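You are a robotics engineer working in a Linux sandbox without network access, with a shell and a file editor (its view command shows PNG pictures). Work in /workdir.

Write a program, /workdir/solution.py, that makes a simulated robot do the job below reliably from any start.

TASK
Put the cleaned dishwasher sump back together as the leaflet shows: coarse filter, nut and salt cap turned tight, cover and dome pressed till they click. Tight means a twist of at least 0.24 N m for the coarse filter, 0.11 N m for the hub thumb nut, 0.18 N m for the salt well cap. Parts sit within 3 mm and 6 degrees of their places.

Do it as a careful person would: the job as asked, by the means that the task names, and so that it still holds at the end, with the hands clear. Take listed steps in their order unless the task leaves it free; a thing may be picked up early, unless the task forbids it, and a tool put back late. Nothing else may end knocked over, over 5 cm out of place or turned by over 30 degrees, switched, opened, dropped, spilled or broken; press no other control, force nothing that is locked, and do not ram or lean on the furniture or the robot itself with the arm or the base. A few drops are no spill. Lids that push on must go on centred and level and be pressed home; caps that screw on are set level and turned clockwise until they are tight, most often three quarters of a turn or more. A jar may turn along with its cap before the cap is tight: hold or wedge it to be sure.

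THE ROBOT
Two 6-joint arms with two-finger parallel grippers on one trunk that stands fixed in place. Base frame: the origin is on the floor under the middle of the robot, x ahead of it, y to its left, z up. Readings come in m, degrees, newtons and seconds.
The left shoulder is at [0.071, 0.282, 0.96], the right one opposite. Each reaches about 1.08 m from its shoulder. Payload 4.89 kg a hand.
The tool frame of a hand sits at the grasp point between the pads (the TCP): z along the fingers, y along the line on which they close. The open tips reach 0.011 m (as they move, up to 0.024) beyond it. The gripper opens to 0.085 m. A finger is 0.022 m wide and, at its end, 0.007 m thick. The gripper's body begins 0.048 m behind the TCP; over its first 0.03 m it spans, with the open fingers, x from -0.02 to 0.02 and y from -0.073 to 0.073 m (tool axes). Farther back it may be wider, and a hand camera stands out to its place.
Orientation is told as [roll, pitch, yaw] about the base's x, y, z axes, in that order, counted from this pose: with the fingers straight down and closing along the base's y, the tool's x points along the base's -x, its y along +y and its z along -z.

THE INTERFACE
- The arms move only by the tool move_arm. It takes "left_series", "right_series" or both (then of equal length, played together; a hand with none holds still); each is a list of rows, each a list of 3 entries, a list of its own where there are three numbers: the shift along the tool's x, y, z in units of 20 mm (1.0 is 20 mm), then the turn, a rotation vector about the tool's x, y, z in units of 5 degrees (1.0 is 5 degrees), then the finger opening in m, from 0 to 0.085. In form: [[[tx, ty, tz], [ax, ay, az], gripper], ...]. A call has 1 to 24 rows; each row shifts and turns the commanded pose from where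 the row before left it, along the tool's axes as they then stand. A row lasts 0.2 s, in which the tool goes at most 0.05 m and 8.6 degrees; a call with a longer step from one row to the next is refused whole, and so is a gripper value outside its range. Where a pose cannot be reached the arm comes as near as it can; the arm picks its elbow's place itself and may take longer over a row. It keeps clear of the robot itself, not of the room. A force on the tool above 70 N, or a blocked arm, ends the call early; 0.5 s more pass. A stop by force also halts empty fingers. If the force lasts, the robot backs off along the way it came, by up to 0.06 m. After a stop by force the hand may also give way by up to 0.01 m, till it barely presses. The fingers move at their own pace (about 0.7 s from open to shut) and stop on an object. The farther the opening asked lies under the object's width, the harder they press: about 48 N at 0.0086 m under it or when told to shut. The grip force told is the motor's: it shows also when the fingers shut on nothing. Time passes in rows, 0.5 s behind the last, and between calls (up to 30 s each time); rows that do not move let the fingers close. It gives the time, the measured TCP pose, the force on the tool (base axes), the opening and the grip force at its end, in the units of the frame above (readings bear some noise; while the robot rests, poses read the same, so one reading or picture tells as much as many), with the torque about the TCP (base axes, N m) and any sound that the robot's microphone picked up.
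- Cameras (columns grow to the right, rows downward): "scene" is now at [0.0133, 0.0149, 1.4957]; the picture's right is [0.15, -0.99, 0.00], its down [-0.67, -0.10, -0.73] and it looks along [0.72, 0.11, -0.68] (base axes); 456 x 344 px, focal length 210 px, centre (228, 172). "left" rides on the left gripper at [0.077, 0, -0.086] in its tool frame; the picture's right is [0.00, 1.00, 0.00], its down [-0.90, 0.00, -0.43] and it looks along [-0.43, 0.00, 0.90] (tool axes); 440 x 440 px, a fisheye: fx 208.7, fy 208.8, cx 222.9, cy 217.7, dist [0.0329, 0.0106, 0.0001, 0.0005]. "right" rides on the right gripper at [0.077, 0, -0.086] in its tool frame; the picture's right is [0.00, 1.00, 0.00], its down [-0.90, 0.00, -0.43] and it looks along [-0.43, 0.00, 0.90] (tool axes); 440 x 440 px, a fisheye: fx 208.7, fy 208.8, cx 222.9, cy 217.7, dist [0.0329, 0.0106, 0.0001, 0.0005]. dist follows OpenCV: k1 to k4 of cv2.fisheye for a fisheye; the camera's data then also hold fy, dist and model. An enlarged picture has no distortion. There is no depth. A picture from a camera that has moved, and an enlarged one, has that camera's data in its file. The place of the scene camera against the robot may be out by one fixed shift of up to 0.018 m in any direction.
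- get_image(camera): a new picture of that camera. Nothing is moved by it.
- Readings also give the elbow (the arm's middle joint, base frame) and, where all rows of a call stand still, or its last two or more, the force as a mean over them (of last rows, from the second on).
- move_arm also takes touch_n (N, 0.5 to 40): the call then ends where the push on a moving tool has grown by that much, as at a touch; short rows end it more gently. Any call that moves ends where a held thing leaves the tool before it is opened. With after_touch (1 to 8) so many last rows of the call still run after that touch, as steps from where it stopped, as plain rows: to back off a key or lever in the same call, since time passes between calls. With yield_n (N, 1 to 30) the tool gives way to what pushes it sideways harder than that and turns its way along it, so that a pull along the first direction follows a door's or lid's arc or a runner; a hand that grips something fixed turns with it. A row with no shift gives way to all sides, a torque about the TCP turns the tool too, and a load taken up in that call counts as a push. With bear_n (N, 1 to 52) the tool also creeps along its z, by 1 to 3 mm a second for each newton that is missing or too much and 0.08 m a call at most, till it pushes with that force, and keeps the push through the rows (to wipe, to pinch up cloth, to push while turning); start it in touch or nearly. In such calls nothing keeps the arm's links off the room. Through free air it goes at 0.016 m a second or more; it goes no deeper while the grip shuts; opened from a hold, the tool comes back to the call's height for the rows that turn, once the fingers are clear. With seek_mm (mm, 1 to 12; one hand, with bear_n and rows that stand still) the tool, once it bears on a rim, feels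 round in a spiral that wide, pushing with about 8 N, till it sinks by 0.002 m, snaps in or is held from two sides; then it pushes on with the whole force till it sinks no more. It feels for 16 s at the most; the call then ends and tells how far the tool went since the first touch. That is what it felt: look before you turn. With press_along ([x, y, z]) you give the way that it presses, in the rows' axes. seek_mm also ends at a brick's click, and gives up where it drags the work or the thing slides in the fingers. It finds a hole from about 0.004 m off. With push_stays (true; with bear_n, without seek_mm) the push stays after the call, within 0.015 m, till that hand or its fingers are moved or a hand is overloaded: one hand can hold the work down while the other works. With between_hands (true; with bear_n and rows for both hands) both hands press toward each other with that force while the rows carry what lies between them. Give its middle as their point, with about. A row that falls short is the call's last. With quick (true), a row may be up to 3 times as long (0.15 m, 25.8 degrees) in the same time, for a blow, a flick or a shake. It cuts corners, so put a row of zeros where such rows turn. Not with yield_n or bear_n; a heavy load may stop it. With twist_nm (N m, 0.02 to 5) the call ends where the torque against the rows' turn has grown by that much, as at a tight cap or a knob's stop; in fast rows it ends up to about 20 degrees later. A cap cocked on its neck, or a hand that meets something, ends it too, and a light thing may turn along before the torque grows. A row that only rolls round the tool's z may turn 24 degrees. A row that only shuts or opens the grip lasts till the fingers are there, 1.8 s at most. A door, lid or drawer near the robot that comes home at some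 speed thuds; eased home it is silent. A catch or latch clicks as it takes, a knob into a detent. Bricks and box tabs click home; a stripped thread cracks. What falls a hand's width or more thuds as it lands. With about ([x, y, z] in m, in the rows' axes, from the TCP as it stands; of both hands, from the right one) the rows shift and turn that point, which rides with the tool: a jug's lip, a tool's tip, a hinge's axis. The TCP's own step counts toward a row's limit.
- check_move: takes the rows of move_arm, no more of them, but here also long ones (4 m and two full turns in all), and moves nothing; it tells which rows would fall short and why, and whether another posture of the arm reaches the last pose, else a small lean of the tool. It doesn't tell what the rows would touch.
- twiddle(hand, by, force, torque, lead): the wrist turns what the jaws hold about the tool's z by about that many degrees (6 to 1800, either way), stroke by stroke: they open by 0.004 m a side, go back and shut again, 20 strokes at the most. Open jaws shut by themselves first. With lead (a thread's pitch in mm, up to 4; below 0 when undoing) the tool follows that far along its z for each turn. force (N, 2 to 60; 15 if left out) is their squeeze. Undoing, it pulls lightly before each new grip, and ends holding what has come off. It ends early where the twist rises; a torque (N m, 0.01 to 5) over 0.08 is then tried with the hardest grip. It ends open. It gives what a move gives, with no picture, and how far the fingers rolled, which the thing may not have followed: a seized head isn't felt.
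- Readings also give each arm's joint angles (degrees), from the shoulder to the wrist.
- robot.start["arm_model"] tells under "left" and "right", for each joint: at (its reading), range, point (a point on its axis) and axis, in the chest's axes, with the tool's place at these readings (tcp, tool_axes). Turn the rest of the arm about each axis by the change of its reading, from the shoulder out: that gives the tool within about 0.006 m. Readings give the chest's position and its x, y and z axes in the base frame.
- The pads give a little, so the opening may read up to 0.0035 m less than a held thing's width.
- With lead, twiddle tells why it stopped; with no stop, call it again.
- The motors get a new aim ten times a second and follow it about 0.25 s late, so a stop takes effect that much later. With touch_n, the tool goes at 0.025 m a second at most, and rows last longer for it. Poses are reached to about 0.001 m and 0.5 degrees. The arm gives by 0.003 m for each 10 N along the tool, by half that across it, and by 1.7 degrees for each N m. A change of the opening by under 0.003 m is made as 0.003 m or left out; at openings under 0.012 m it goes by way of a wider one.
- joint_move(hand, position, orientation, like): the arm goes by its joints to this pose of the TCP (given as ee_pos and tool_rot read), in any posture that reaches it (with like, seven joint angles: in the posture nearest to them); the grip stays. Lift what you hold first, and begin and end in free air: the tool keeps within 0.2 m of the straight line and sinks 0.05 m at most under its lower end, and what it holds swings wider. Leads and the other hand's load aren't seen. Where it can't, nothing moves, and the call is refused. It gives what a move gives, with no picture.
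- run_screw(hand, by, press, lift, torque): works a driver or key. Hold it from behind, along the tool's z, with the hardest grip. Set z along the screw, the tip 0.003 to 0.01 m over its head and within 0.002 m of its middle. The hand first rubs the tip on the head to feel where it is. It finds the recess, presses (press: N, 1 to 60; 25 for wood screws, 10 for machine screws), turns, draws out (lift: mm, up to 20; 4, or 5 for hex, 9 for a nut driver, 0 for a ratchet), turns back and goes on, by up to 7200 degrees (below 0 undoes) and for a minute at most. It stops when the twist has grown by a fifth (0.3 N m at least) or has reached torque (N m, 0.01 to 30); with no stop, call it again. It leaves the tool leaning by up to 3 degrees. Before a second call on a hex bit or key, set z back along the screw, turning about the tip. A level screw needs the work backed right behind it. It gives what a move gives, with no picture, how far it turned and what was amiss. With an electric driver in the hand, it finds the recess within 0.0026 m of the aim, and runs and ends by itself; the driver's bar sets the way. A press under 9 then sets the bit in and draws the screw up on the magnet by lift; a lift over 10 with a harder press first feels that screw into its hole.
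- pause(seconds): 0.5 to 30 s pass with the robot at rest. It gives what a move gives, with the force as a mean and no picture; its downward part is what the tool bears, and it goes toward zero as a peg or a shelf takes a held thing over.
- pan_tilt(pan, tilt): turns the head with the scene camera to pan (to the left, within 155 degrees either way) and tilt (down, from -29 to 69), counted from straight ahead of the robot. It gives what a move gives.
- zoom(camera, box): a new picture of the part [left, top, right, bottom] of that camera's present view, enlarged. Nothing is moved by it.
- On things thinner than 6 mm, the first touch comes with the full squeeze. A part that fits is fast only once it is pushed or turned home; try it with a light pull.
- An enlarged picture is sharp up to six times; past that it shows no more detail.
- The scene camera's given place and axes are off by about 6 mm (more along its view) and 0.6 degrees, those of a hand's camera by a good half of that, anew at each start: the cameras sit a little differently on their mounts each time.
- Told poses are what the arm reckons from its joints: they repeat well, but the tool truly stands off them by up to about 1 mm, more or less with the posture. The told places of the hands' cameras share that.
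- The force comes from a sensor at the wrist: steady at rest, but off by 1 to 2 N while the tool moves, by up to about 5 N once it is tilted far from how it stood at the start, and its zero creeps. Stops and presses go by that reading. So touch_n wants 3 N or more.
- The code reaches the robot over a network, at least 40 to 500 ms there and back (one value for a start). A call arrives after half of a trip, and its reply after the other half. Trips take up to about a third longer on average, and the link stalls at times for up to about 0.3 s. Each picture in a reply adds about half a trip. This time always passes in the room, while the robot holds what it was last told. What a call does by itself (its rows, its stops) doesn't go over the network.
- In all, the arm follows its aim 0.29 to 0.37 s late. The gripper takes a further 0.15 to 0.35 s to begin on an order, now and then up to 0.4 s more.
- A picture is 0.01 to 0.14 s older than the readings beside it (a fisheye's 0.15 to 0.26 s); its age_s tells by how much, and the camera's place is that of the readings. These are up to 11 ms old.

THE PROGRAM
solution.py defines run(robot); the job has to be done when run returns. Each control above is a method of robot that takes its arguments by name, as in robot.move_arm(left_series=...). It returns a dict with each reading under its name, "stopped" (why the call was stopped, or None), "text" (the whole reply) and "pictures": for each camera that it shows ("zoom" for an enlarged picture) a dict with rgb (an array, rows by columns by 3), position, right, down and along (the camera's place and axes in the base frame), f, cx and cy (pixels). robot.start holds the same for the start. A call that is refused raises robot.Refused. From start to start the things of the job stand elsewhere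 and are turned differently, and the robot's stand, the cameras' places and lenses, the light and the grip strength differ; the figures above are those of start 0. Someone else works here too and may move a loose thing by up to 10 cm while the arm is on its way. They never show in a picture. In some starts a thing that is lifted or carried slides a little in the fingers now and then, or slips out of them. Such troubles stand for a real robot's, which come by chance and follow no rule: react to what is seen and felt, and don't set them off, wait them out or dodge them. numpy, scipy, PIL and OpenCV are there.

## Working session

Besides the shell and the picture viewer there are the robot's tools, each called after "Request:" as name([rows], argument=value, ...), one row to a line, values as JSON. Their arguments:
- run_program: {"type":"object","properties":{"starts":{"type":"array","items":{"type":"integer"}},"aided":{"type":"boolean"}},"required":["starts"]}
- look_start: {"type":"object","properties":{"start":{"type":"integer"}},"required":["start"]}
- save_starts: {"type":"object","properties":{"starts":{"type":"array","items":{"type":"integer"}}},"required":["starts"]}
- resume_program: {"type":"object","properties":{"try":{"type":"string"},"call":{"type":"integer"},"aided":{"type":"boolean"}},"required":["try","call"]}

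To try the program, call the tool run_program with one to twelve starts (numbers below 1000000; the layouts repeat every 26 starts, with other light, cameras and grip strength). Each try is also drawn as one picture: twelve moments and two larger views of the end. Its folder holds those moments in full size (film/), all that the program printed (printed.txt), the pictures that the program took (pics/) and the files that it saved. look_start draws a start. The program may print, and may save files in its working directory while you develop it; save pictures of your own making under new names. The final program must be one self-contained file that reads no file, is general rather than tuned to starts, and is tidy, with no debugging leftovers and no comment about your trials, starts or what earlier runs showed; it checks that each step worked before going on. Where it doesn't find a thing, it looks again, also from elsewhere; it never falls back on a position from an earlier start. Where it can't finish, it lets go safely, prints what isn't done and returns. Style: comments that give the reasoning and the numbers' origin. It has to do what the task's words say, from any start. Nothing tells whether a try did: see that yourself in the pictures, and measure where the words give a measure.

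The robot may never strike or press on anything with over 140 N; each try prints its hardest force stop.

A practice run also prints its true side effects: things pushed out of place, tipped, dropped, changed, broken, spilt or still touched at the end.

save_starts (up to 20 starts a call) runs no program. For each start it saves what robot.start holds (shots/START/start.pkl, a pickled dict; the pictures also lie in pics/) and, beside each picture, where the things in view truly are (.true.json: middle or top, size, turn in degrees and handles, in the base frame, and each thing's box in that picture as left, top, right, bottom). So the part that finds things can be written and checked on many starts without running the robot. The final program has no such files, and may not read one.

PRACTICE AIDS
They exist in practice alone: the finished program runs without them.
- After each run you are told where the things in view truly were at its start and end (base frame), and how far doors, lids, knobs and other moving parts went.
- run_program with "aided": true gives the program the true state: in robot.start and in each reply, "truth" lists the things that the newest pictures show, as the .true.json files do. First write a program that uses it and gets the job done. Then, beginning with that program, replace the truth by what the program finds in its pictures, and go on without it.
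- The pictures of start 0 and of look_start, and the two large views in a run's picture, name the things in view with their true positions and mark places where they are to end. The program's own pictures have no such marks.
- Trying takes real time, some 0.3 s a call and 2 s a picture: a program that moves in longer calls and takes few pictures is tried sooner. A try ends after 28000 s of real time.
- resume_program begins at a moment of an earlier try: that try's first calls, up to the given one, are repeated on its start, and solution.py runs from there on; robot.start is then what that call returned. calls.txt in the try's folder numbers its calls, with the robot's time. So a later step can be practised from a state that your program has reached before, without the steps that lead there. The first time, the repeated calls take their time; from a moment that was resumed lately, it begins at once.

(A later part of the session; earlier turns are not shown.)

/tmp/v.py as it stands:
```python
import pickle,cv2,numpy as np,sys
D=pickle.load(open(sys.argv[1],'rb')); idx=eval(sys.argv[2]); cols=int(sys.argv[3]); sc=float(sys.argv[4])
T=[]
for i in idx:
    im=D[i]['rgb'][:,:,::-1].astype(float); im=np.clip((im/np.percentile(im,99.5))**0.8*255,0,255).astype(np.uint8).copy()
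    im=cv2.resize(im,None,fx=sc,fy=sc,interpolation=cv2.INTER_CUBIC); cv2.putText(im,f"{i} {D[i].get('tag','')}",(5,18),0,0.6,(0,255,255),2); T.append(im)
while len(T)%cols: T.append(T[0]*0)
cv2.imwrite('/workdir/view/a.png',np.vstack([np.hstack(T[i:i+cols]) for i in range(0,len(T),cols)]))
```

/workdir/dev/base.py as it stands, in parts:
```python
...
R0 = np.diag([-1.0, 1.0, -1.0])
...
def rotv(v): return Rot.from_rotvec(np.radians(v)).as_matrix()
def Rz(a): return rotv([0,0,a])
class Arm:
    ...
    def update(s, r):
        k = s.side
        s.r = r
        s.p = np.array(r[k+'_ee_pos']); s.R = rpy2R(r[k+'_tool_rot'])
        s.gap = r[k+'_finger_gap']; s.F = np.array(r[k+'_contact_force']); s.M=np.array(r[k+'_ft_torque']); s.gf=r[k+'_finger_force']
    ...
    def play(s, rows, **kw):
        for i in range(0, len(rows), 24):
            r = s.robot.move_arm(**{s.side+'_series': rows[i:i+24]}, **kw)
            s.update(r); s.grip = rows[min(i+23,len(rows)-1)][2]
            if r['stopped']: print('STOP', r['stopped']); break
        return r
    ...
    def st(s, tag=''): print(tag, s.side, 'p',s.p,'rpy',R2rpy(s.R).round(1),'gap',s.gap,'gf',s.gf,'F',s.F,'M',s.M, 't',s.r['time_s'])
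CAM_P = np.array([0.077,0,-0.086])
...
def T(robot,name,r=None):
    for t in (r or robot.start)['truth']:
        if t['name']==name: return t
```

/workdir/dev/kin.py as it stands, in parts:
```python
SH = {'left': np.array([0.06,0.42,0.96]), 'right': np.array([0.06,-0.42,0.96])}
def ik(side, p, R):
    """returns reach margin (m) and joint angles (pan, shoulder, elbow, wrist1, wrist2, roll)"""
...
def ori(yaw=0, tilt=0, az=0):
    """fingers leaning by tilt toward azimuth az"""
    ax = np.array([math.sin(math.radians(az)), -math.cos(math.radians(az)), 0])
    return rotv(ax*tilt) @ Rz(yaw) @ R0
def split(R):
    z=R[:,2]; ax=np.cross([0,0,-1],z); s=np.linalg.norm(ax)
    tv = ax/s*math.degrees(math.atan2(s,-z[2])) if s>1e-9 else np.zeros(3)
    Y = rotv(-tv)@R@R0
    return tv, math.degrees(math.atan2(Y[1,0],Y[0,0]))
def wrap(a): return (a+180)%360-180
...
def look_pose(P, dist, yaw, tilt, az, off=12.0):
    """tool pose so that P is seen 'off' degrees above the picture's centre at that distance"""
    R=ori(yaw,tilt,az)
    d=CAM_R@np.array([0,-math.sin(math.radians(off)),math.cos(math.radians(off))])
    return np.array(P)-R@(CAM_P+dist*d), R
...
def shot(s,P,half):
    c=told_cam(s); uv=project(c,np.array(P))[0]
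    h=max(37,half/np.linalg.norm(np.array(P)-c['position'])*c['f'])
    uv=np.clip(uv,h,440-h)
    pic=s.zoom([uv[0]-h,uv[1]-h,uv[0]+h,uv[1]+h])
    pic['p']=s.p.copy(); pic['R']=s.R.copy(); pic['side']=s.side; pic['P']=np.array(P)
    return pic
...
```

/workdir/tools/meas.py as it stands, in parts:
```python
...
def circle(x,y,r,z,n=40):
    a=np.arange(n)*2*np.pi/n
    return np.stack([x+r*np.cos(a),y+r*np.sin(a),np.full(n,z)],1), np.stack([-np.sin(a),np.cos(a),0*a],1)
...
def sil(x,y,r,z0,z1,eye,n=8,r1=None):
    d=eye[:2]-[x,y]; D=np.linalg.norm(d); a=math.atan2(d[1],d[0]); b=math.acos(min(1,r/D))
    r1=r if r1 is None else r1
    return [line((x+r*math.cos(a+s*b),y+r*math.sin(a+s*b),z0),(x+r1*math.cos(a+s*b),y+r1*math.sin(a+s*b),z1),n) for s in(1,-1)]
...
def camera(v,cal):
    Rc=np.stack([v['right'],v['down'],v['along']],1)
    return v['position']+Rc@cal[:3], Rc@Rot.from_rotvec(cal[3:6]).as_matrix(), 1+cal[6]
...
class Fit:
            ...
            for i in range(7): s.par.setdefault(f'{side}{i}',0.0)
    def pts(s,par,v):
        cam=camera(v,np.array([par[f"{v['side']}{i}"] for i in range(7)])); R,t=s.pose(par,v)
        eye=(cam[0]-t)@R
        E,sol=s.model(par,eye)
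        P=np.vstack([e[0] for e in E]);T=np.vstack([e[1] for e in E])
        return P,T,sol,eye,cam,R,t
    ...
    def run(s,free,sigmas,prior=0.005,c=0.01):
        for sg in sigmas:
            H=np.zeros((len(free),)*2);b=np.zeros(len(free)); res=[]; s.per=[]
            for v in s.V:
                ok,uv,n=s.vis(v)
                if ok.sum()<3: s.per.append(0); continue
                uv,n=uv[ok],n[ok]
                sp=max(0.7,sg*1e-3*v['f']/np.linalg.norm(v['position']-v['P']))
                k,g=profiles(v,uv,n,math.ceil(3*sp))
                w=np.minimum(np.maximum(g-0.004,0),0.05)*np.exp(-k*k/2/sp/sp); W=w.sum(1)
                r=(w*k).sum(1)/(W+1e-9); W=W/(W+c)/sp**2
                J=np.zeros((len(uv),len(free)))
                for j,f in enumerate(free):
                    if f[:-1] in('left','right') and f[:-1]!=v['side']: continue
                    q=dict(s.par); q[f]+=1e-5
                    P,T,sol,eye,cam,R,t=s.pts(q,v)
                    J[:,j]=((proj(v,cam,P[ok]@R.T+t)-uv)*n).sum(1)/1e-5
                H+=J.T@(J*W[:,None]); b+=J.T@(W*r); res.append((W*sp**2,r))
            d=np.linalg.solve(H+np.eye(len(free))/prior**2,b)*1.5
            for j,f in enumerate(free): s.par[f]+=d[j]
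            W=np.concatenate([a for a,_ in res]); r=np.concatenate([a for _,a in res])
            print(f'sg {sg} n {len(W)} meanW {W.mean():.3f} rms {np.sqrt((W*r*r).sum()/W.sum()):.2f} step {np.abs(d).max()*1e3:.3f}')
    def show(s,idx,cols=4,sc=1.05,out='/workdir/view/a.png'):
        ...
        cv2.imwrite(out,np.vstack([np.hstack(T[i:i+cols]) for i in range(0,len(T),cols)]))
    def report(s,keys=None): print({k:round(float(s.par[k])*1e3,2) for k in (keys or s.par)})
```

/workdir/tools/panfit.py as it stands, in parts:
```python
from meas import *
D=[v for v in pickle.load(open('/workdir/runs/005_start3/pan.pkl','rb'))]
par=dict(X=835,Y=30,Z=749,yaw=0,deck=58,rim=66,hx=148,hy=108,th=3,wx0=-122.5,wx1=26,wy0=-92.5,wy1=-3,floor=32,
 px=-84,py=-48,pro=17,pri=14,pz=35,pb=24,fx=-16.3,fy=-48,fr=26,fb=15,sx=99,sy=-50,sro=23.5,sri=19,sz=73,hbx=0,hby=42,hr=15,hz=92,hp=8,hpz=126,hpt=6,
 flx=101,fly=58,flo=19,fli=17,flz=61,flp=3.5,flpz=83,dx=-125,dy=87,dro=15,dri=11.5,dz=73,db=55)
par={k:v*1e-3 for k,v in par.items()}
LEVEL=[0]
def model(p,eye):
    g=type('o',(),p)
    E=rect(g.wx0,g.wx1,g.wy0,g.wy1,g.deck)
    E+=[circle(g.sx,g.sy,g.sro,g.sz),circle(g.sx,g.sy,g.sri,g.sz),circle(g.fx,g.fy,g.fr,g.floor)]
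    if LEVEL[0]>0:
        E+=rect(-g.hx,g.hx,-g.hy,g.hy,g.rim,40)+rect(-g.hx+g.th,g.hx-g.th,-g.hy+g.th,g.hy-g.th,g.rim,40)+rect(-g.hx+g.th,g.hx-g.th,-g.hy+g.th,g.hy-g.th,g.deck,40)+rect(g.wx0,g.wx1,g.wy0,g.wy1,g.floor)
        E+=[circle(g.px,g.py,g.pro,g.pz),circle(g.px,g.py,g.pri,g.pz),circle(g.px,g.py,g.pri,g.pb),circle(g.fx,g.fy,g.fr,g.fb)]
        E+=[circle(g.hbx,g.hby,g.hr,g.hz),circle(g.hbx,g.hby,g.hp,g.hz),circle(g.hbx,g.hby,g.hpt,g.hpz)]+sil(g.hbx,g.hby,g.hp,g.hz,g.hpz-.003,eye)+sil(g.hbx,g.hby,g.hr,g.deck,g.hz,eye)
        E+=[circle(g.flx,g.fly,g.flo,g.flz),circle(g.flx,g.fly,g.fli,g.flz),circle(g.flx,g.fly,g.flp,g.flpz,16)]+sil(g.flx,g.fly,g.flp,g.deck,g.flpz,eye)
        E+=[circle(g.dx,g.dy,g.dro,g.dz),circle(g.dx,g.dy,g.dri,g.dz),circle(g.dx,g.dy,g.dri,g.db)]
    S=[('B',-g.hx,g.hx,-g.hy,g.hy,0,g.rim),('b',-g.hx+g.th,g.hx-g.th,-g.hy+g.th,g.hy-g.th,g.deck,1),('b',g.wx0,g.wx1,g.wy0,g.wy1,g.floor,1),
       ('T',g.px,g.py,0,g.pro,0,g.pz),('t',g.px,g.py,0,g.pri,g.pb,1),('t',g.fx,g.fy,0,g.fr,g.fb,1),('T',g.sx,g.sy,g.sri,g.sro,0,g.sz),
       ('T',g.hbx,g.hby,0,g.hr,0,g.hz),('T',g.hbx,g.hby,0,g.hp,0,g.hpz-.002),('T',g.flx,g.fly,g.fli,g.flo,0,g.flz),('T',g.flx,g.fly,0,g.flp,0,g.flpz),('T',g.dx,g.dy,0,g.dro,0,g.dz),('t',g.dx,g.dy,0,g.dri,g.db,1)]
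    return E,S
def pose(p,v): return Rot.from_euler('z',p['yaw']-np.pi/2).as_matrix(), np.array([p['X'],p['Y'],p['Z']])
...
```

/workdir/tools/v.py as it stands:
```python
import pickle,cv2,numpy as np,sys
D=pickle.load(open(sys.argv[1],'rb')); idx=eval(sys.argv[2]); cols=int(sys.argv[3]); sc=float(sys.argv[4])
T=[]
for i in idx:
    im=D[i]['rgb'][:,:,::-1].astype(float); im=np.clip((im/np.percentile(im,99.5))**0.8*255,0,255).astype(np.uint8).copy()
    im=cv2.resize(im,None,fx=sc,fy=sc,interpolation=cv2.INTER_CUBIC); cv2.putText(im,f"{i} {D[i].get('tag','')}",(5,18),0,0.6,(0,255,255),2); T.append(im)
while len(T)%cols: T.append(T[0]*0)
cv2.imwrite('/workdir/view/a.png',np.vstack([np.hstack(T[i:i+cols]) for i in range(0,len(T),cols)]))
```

View /workdir/view/a.png

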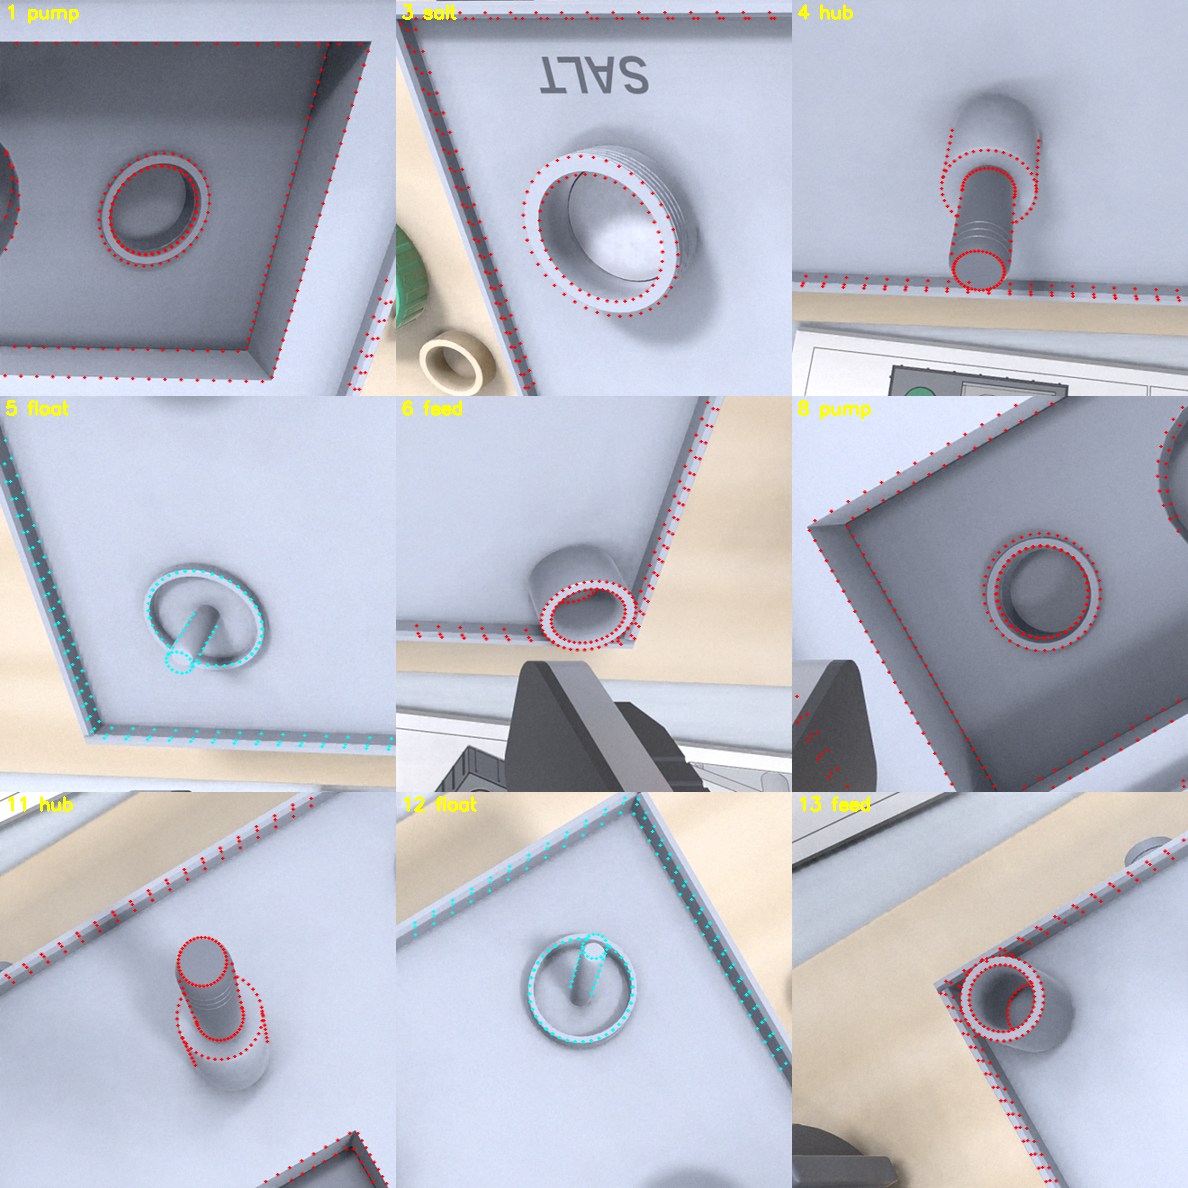

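```bash
cd /workdir; cat >> dev/kin.py <<'EOF'

BOARD=[None]
def panel_clear(side,p,R):
    if side=='right': return 1.0
    z=R[:,2]; W=p-0.242*z-SH[side]; rho=math.hypot(W[0],W[1])
    az=math.atan2(W[1],W[0])+math.asin(min(1,0.134/rho))
    u=np.array([math.cos(az),math.sin(az),0]); n=np.array([-u[1],u[0],0])
    a5=np.cross(z,n); a5/=np.linalg.norm(a5); V=W-0.1*a5
    r,h=V@u,V[2]; d=math.hypot(r,h)
    a=math.atan2(h,r)+math.acos(np.clip((0.425**2+d*d-0.392**2)/(2*0.425*d),-1,1))
    E=0.425*(math.cos(a)*u+[0,0,math.sin(a)]); V0=r*u+[0,0,h]
    pts=[(E+(V0-E)*t-0.007*n,rr) for t,rr in zip(np.linspace(0,1,9),[.06,.058,.048,.045,.045,.045,.045,.045,.05])]+[(E-k*n,.062) for k in(.07,.138)]+[(V,.05),(W,.05),(W-.04*z,.05)]
    c=np.r_[BOARD[0][:2],0]+[-0.556,0.399,1.372]
    e1=np.array([-0.912,0.410,0]); nn=np.array([0.410,0.912,0]); e2=-0.342*nn+[0,0,0.94]; e3=np.cross(e2,e1)
    if e3@nn<0: e3=-e3
    Q=(np.array([q for q,_ in pts])+SH[side]-c)@np.stack([e1,e2,e3],1)
    dd=np.linalg.norm(np.maximum(np.maximum(-Q,Q-[0.94,0.64,0.03]),0),axis=1)-[rr for _,rr in pts]
    return dd.min()
def interp(side,a,b,step=0.045,turn=8.0):
    t0,y0=split(a[1]); t1,y1=split(b[1])
    r0=ik(side,*a)[3]; r1=ik(side,*b)[3]
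    dy=wrap(y1-y0); dy+=360*round((-(r1-r0)-dy)/360)
    n=int(math.ceil(max(np.linalg.norm(b[0]-a[0])/step,(abs(dy)+np.linalg.norm(t1-t0))/turn,1)))
    return [(a[0]+(b[0]-a[0])*i/n, rotv(t0+(t1-t0)*i/n)@Rz(y0+dy*i/n)@R0) for i in range(1,n+1)]
def okpose(side,p,R,pc=0.012):
    k=ik(side,p,R)
    return k[0]>0.002 and abs(k[3])<172 and panel_clear(side,p,R)>pc
rng=np.random.default_rng(0)
def route(s,p,R,zmin=0.86,**kw):
    a=(s.p,s.R); b=(np.array(p,float),R); pc=min(0.012,panel_clear(s.side,*a)-0.002); zmin=min(zmin,a[0][2]-0.001,b[0][2]-0.001)
    for k in range(3000):
        via=[]
        for j in range(0 if k==0 else 1 if k<500 else 2):
            m=rng.random(); t0,y0=split(a[1]); t1,y1=split(b[1])
            via.append((a[0]*(1-m)+b[0]*m+rng.normal(0,0.03+0.0002*min(k,600),3), rotv(t0*(1-m)+t1*m+np.r_[rng.normal(0,10,2),0])@Rz(y0)@R0))
        pts=[a]+via+[b]
        if not all(okpose(s.side,*v,pc) and v[0][2]>zmin for v in via): continue
        path=sum([interp(s.side,pts[i],pts[i+1]) for i in range(len(pts)-1)],[])
        if all(okpose(s.side,*v,pc) for v in path): break
    else:
        print('NO ROUTE',p); return None
    rows=[]; prev=a
    for cur in path: rows+=s.rows(cur[0],cur[1],0.049,8.5,kw.get('grip'),start=prev); prev=cur
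    return s.play(rows+[[[0,0,0],[0,0,0],rows[-1][2]]]*3)
Arm.route=route
EOF
cat > dev/e4.py <<'EOF'
import pickle
def run(robot):
    L, Rr = Arm(robot,'left'), Arm(robot,'right')
    pan=np.array(T(robot,'sump pan')['centre']); BOARD[0]=pan-[0.027,0,0]
    c=np.array([pan[0]-0.012,pan[1],0.749]); out=[]; st=[0]
    def W(x,y,z): return c+[y,-x,z]
    pts={'pump':W(-.084,-.047,.034),'filt':W(-.016,-.047,.03),'salt':W(.098,-.05,.07),'hub':W(0,.045,.10),'float':W(.102,.06,.065),'feed':W(-.125,.085,.07)}
    def station(A,P,dist,zmin,tmax=35):
        for k in range(2000):
            p,R=look_pose(P,dist,rng.uniform(-180,180),rng.uniform(0,tmax),rng.uniform(-180,180))
            if okpose(A.side,p,R,0.02) and p[2]>zmin and p[0]<1.0 and (p+R@CAM_P)[0]<1.03 and A.route(p,R,zmin): st[0]+=1; return True
        print('no station',P); return False
    def snap(A,P,half,tag):
        pic=A.shot(P,half); pic['tag']=tag; pic['st']=st[0]; out.append(pic)
    Rr.route([0.5,-0.35,1.1],R0)
    for A in (L,Rr):
        for P,d in ((W(-.12,-.08,.06),.24),(W(.12,-.08,.06),.24),(W(-.1,.07,.06),.26),(W(.1,.07,.06),.26),(W(0,0,.06),.38),(W(0,-.2,.06),.25)):
            if station(A,P,d,0.93):
                for n,Q in pts.items(): snap(A,Q,0.06,n)
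        for t in robot.start['truth']:
            P=np.array(t['centre'])
            if t['name']=='sump pan' or (P[1]>pan[1]+0.1)!=(A is L): continue
            for k in range(4):
                if station(A,P,0.23 if t['name']!='short spray arm' else 0.25,0.85 if abs(P[1]-pan[1])>0.22 or P[0]<0.68 else 0.9,45):
                    snap(A,P,max(t['size'])*0.62+0.008,t['name'])
                    if t['name']=='short spray arm': snap(A,P,0.04,t['name'])
        if A is L: L.route([0.72,0.4,0.9],ori(0,15,180))
    pickle.dump(out,open('views.pkl','wb')); print(len(out))
EOF
cat dev/base.py dev/kin.py dev/e4.py > solution.py
```

```text
(no output)
```

Request:
run_program(starts=[4], aided=true)

```text
start 4: the program ran to its end; ended at 396 s after 221 calls; force stops 0; side effects: none; picture: runs/009_start4/film.png
truly, at the start (base frame, m): sump pan middle [0.847, 0.13, 0.812], turned -90.0 degrees; check valve middle [0.625, 0.426, 0.759], turned 84.0 degrees; sump sieve middle [0.785, 0.395, 0.761], turned -90.0 degrees; fine filter middle [0.649, 0.344, 0.782], turned 29.0 degrees; bearing ring middle [0.674, -0.035, 0.753], turned 55.0 degrees; short spray arm middle [0.67, 0.13, 0.757], turned -90.0 degrees; float middle [0.776, -0.175, 0.757], turned 141.0 degrees; salt seal middle [0.975, -0.094, 0.753], turned 58.0 degrees; feed pipe middle [0.674, -0.261, 0.784], turned 152.0 degrees; pump cover middle [0.896, 0.413, 0.757], turned 7.0 degrees; coarse filter middle [0.816, 0.525, 0.77], turned 61.0 degrees; hub thumb nut middle [0.717, -0.14, 0.758], turned 22.0 degrees; float dome middle [0.75, -0.073, 0.763], turned -138.0 degrees; salt well cap middle [0.865, -0.242, 0.758], turned 47.0 degrees
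truly, at the end (base frame, m): sump pan middle [0.847, 0.13, 0.812], turned -90.0 degrees; check valve middle [0.625, 0.426, 0.759], turned 84.0 degrees; sump sieve middle [0.785, 0.395, 0.761], turned -90.0 degrees; fine filter middle [0.649, 0.344, 0.782], turned 29.0 degrees; bearing ring middle [0.674, -0.035, 0.753], turned 55.0 degrees; short spray arm middle [0.67, 0.13, 0.757], turned -90.0 degrees; float middle [0.776, -0.175, 0.757], turned 141.0 degrees; salt seal middle [0.975, -0.094, 0.753], turned 58.0 degrees; feed pipe middle [0.674, -0.261, 0.784], turned 152.0 degrees; pump cover middle [0.896, 0.413, 0.757], turned 7.0 degrees; coarse filter middle [0.816, 0.525, 0.77], turned 61.0 degrees; hub thumb nut middle [0.717, -0.14, 0.758], turned 22.0 degrees; float dome middle [0.75, -0.073, 0.763], turned -138.0 degrees; salt well cap middle [0.865, -0.242, 0.758], turned 47.0 degrees; sump board middle [0.82, 0.13, 0.75], turned -90.0 degrees
128
```

```bash
cd /workdir; python3 - <<'EOF'
import pickle
D=pickle.load(open('runs/009_start4/views.pkl','rb'))
print([(i,v['tag']) for i,v in enumerate(D) if ' ' in v['tag'] or v['tag']=='float'])
EOF
python3 tools/v.py runs/009_start4/views.pkl "range(36,56)" 4 0.8
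```

```text
[(4, 'float'), (10, 'float'), (16, 'float'), (22, 'float'), (28, 'float'), (34, 'float'), (36, 'check valve'), (37, 'check valve'), (38, 'check valve'), (39, 'check valve'), (40, 'sump sieve'), (41, 'sump sieve'), (42, 'sump sieve'), (43, 'sump sieve'), (44, 'fine filter'), (45, 'fine filter'), (46, 'fine filter'), (47, 'fine filter'), (48, 'pump cover'), (49, 'pump cover'), (50, 'pump cover'), (51, 'pump cover'), (52, 'coarse filter'), (53, 'coarse filter'), (54, 'coarse filter'), (55, 'coarse filter'), (60, 'float'), (66, 'float'), (72, 'float'), (78, 'float'), (84, 'float'), (90, 'float'), (92, 'bearing ring'), (93, 'bearing ring'), (94, 'bearing ring'), (95, 'bearing ring'), (96, 'short spray arm'), (97, 'short spray arm'), (98, 'short spray arm'), (99, 'short spray arm'), (100, 'short spray arm'), (101, 'short spray arm'), (102, 'short spray arm'), (103, 'short spray arm'), (104, 'float'), (105, 'float'), (106, 'float'), (107, 'float'), (108, 'salt seal'), (109, 'salt seal'), (110, 'salt seal'), (111, 'salt seal'), (112, 'feed pipe'), (113, 'feed pipe'), (114, 'feed pipe'), (115, 'feed pipe'), (116, 'hub thumb nut'), (117, 'hub thumb nut'), (118, 'hub thumb nut'), (119, 'hub thumb nut'), (120, 'float dome'), (121, 'float dome'), (122, 'float dome'), (123, 'float dome'), (124, 'salt well cap'), (125, 'salt well cap'), (126, 'salt well cap'), (127, 'salt well cap')]
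```

View /workdir/view/a.png

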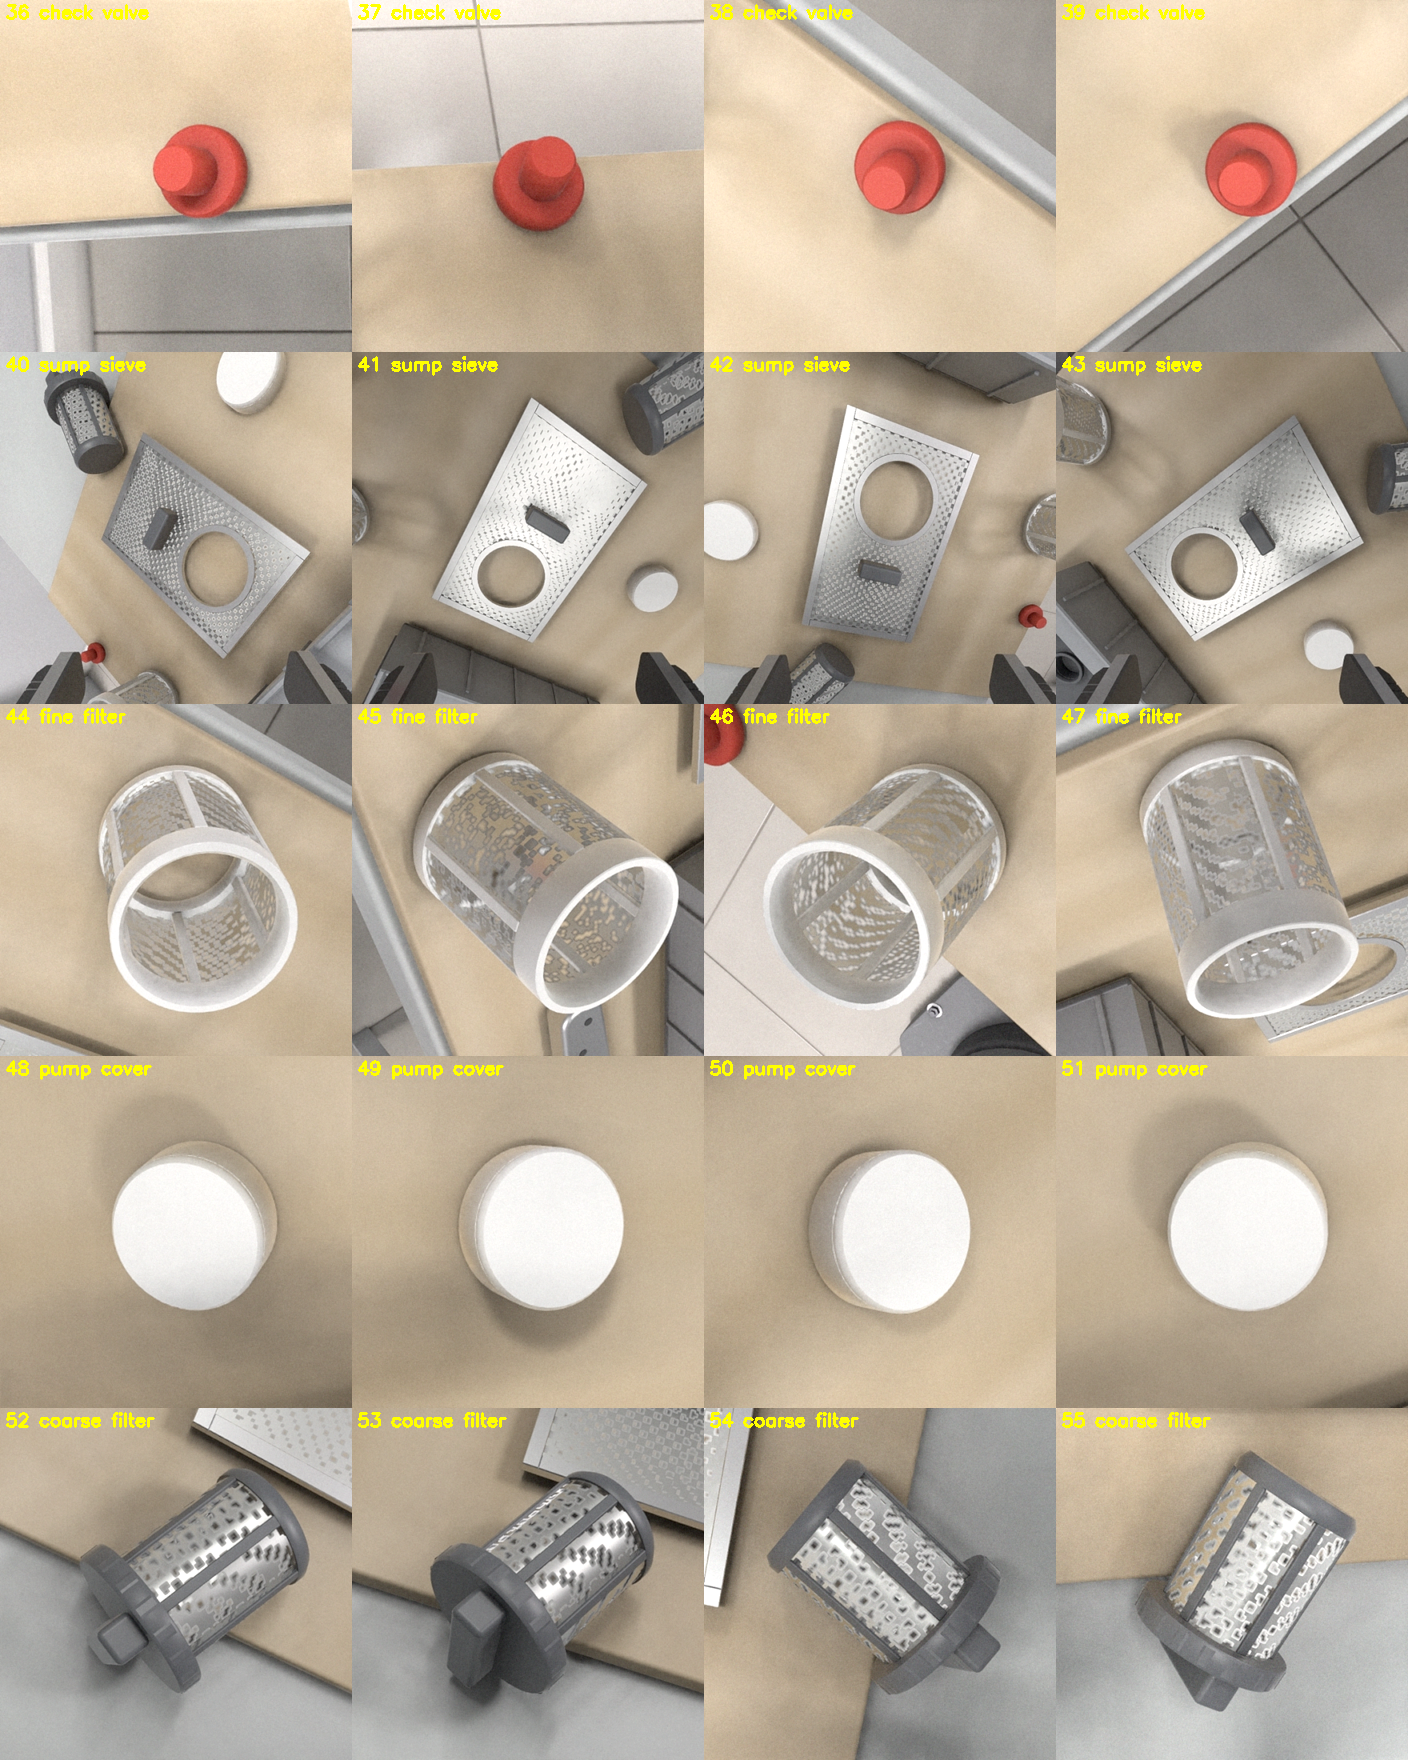

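```bash
cd /workdir; python3 tools/v.py runs/009_start4/views.pkl "[92,93,96,97,98,101,104,105,108,109,112,113,114,116,117,120,121,124,125,126]" 5 0.65
```

```text
(no output)
```

View /workdir/view/a.png

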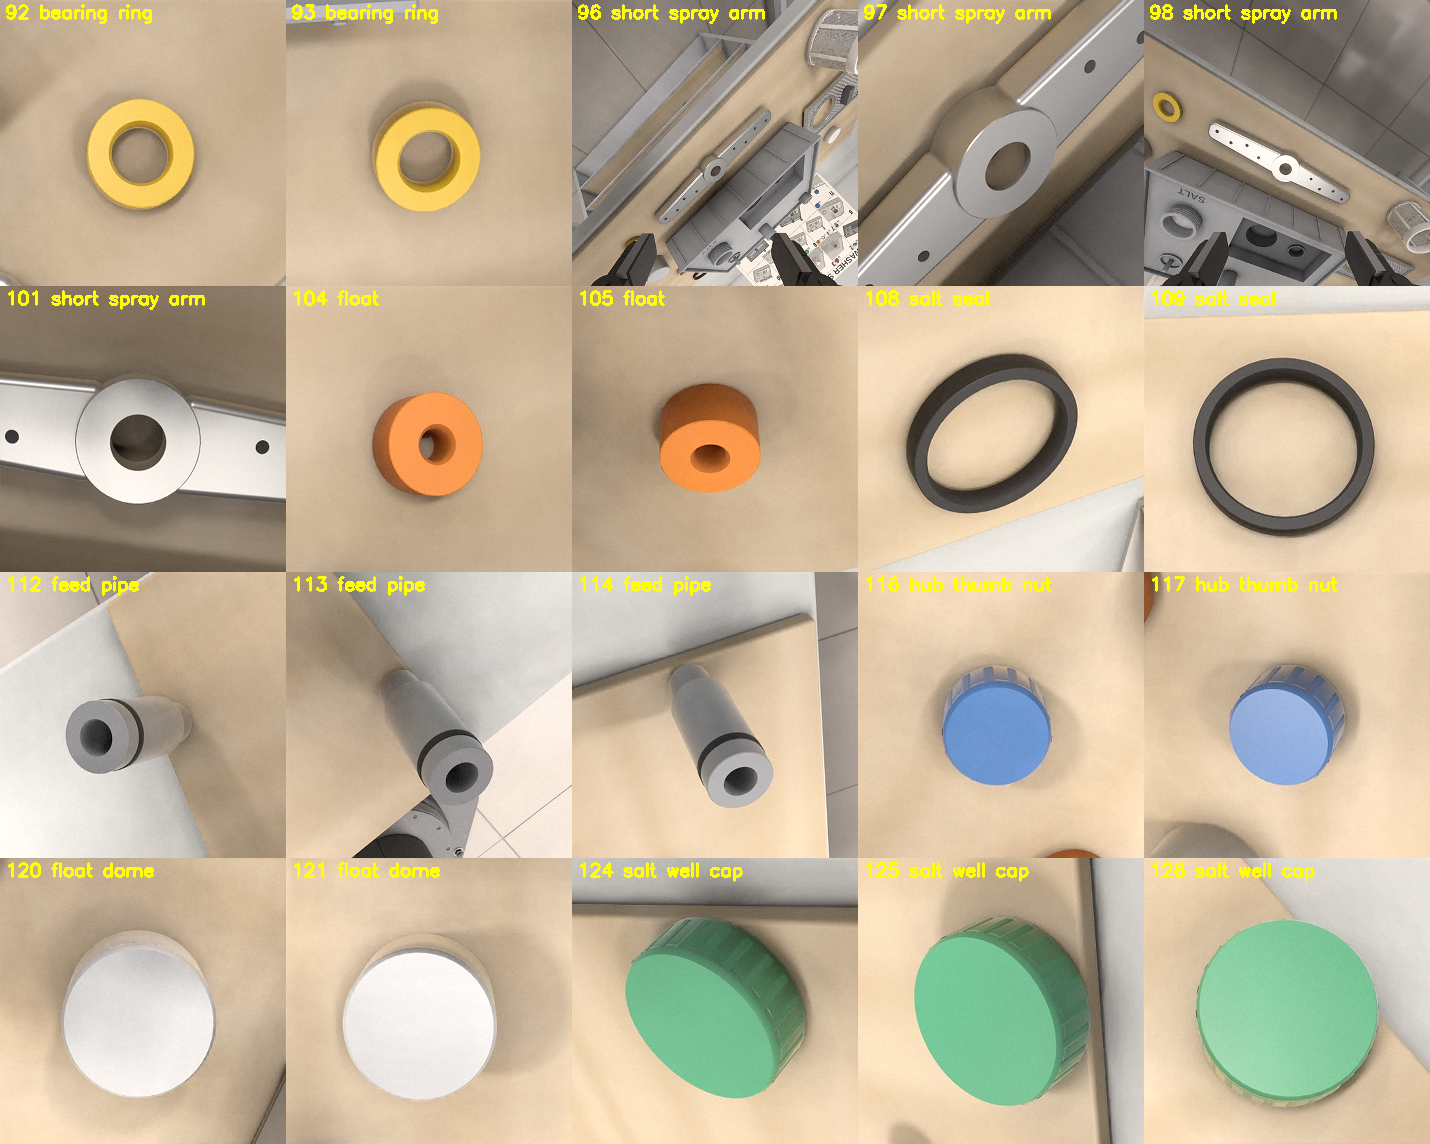

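```bash
cd /workdir/tools; python3 - <<'EOF'
s=open('meas.py').read()
s=s.replace("""cam=camera(v,np.array([par[f"{v['side']}{i}"] for i in range(7)])); R,t=s.pose(par,v)""",
"""cam=camera(v,np.array([par[f"{v['side']}{i}"]+par.get(f"@{v.get('st')}_{i}",0) for i in range(7)])); R,t=s.pose(par,v)""")
s=s.replace("""                    q=dict(s.par)""","""                    if f[0]=='@' and f[1:-2]!=str(v['st']): continue
                    q=dict(s.par)""")
s=s.replace("""            d=np.linalg.solve(H+np.eye(len(free))/prior**2,b)*1.5
""","""            H*=0.1;b*=0.1
            for j,f in enumerate(free):
                if f[0]=='@':
                    sd=0.0004 if f[-1] in '012' else 0.001
                    H[j,j]+=1/sd**2; b[j]-=s.par[f]/sd**2
            d=np.linalg.solve(H+np.eye(len(free))/prior**2,b)*1.3
""")
s=s.replace("""    def pts(s,par,v):""","""        s.stp=[f"@{n}_{i}" for n in sorted({v['st'] for v in views}) for i in range(6)]
        for k in s.stp: s.par.setdefault(k,0.0)
    def pts(s,par,v):""")
s=s.replace("for k in (keys or s.par)})","for k in (keys or s.par) if keys or k[0]!='@'})")
open('meas.py','w').write(s)
s=open('panfit.py').read()
s=s.replace("D=[v for v in pickle.load(open('/workdir/runs/005_start3/pan.pkl','rb'))]","D=[v for i,v in enumerate(pickle.load(open('/workdir/runs/009_start4/views.pkl','rb'))) if i<36 or 56<=i<92]")
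s=s.replace("circle(g.fx,g.fy,g.fr,g.floor)]\n","circle(g.fx,g.fy,g.fr,g.floor),circle(g.dx,g.dy,g.dri,g.dz),circle(g.hbx,g.hby,g.hpt,g.hpz)]+sil(g.hbx,g.hby,g.hp,g.hz,g.hpz-.003,eye)\n",1)
open('panfit.py','w').write(s)
EOF
cat > panfit2.py <<'EOF'
from panfit import *
p=pickle.load(open('/tmp/pan1.pkl','rb')); p={k:v for k,v in p.items() if k[:-1] not in('left','right')}
p.update(Y=0.13,Z=0.749,X=.835)
for k in p:
    if k in('deck','rim','floor','pz','sz','hz','hpz','flz','flpz','dz','db','fb'): p[k]+=0.0018
p.update(rim=.066,th=.003,hx=.150,hy=.109,pb=.026,flo=.0185,fli=.0162,flz=.064,pro=.0162,pri=.013,pz=.039)
F=Fit(D,model,p,pose)
cal=[f'{s}{i}' for s in('left','right') for i in range(6)]
F.run(cal+['X','Y','Z'],[3,3,2,2,1.5])
g0=['wx0','wx1','wy0','wy1','deck','sx','sy','sro','sri','sz','fx','fy','fr','floor','dx','dy','dri','dz','hbx','hby','hp','hpt','hpz']
F.run(g0+cal+F.stp,[1,1,.7,.7,.5,.5,.4,.3,.3,.25])
F.report(); print(np.array([F.par[k] for k in F.stp]).reshape(-1,6)*1e3); pickle.dump(F.par,open('/tmp/pan2.pkl','wb'))
LEVEL[0]=1
F.show([0,8,10,17,21,22,41,44,60],3,0.9)
EOF
time python3 panfit2.py | tail -16
```

```text
sg 0.3 n 5942 meanW 0.561 rms 0.54 step 0.247
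sg 0.3 n 5942 meanW 0.561 rms 0.52 step 0.217
sg 0.25 n 5943 meanW 0.549 rms 0.48 step 0.229
{'X': 836.0, 'Y': 130.1, 'Z': 747.4, 'yaw': 0.0, 'deck': 61.49, 'rim': 66.0, 'hx': 150.0, 'hy': 109.0, 'th': 3.0, 'wx0': -123.22, 'wx1': 26.68, 'wy0': -92.62, 'wy1': -2.72, 'floor': 37.15, 'px': -83.97, 'py': -47.34, 'pro': 16.2, 'pri': 13.0, 'pz': 39.0, 'pb': 26.0, 'fx': -16.19, 'fy': -47.74, 'fr': 26.51, 'fb': 8.28, 'sx': 96.77, 'sy': -50.58, 'sro': 23.19, 'sri': 19.13, 'sz': 81.57, 'hbx': 1.44, 'hby': 44.57, 'hr': 13.75, 'hz': 90.35, 'hp': 7.93, 'hpz': 128.34, 'hpt': 6.5, 'flx': 101.59, 'fly': 60.07, 'flo': 18.5, 'fli': 16.2, 'flz': 64.0, 'flp': 3.8, 'flpz': 83.83, 'dx': -124.5, 'dy': 85.54, 'dro': 14.08, 'dri': 11.04, 'dz': 79.18, 'db': 57.06, 'left0': -5.74, 'left1': 0.13, 'left2': -4.02, 'left3': -7.18, 'left4': 15.27, 'left5': 5.97, 'left6': 0.0, 'right0': -0.7, 'right1': -0.28, 'right2': -3.33, 'right3': -2.17, 'right4': 5.84, 'right5': 0.65, 'right6': 0.0}
[[-0.5945 -0.1147  0.3895  0.0489 -0.7    -0.009 ]
 [ 0.3167  0.1338 -0.0758 -0.334   0.7108  0.1081]
 [-0.2004  0.2467 -0.3411 -1.015  -1.3646  0.3668]
 [-0.0839  0.1466  0.0101  0.1575  0.0857 -0.4823]
 [ 0.1333 -0.4292 -0.1078  1.107   0.4357  0.407 ]
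 [ 0.4291  0.0169  0.1247  0.0324  0.8253 -0.394 ]
 [ 0.0546  0.1446  0.2472  0.0989 -0.2891  0.8585]
 [ 0.3123 -0.0344 -0.1284 -0.2731  0.3853 -0.1796]
 [-0.1208 -0.1686  0.0436  0.4679  0.0508 -0.299 ]
 [-0.0585  0.0124 -0.1299 -0.4929  0.3401 -0.1085]
 [-0.1077 -0.093  -0.1249  0.5557 -0.5336 -0.1373]
 [-0.0798  0.139   0.0922 -0.3559  0.0462 -0.1343]]
real	0m11.409s
user	0m16.887s
sys	0m0.370s
```

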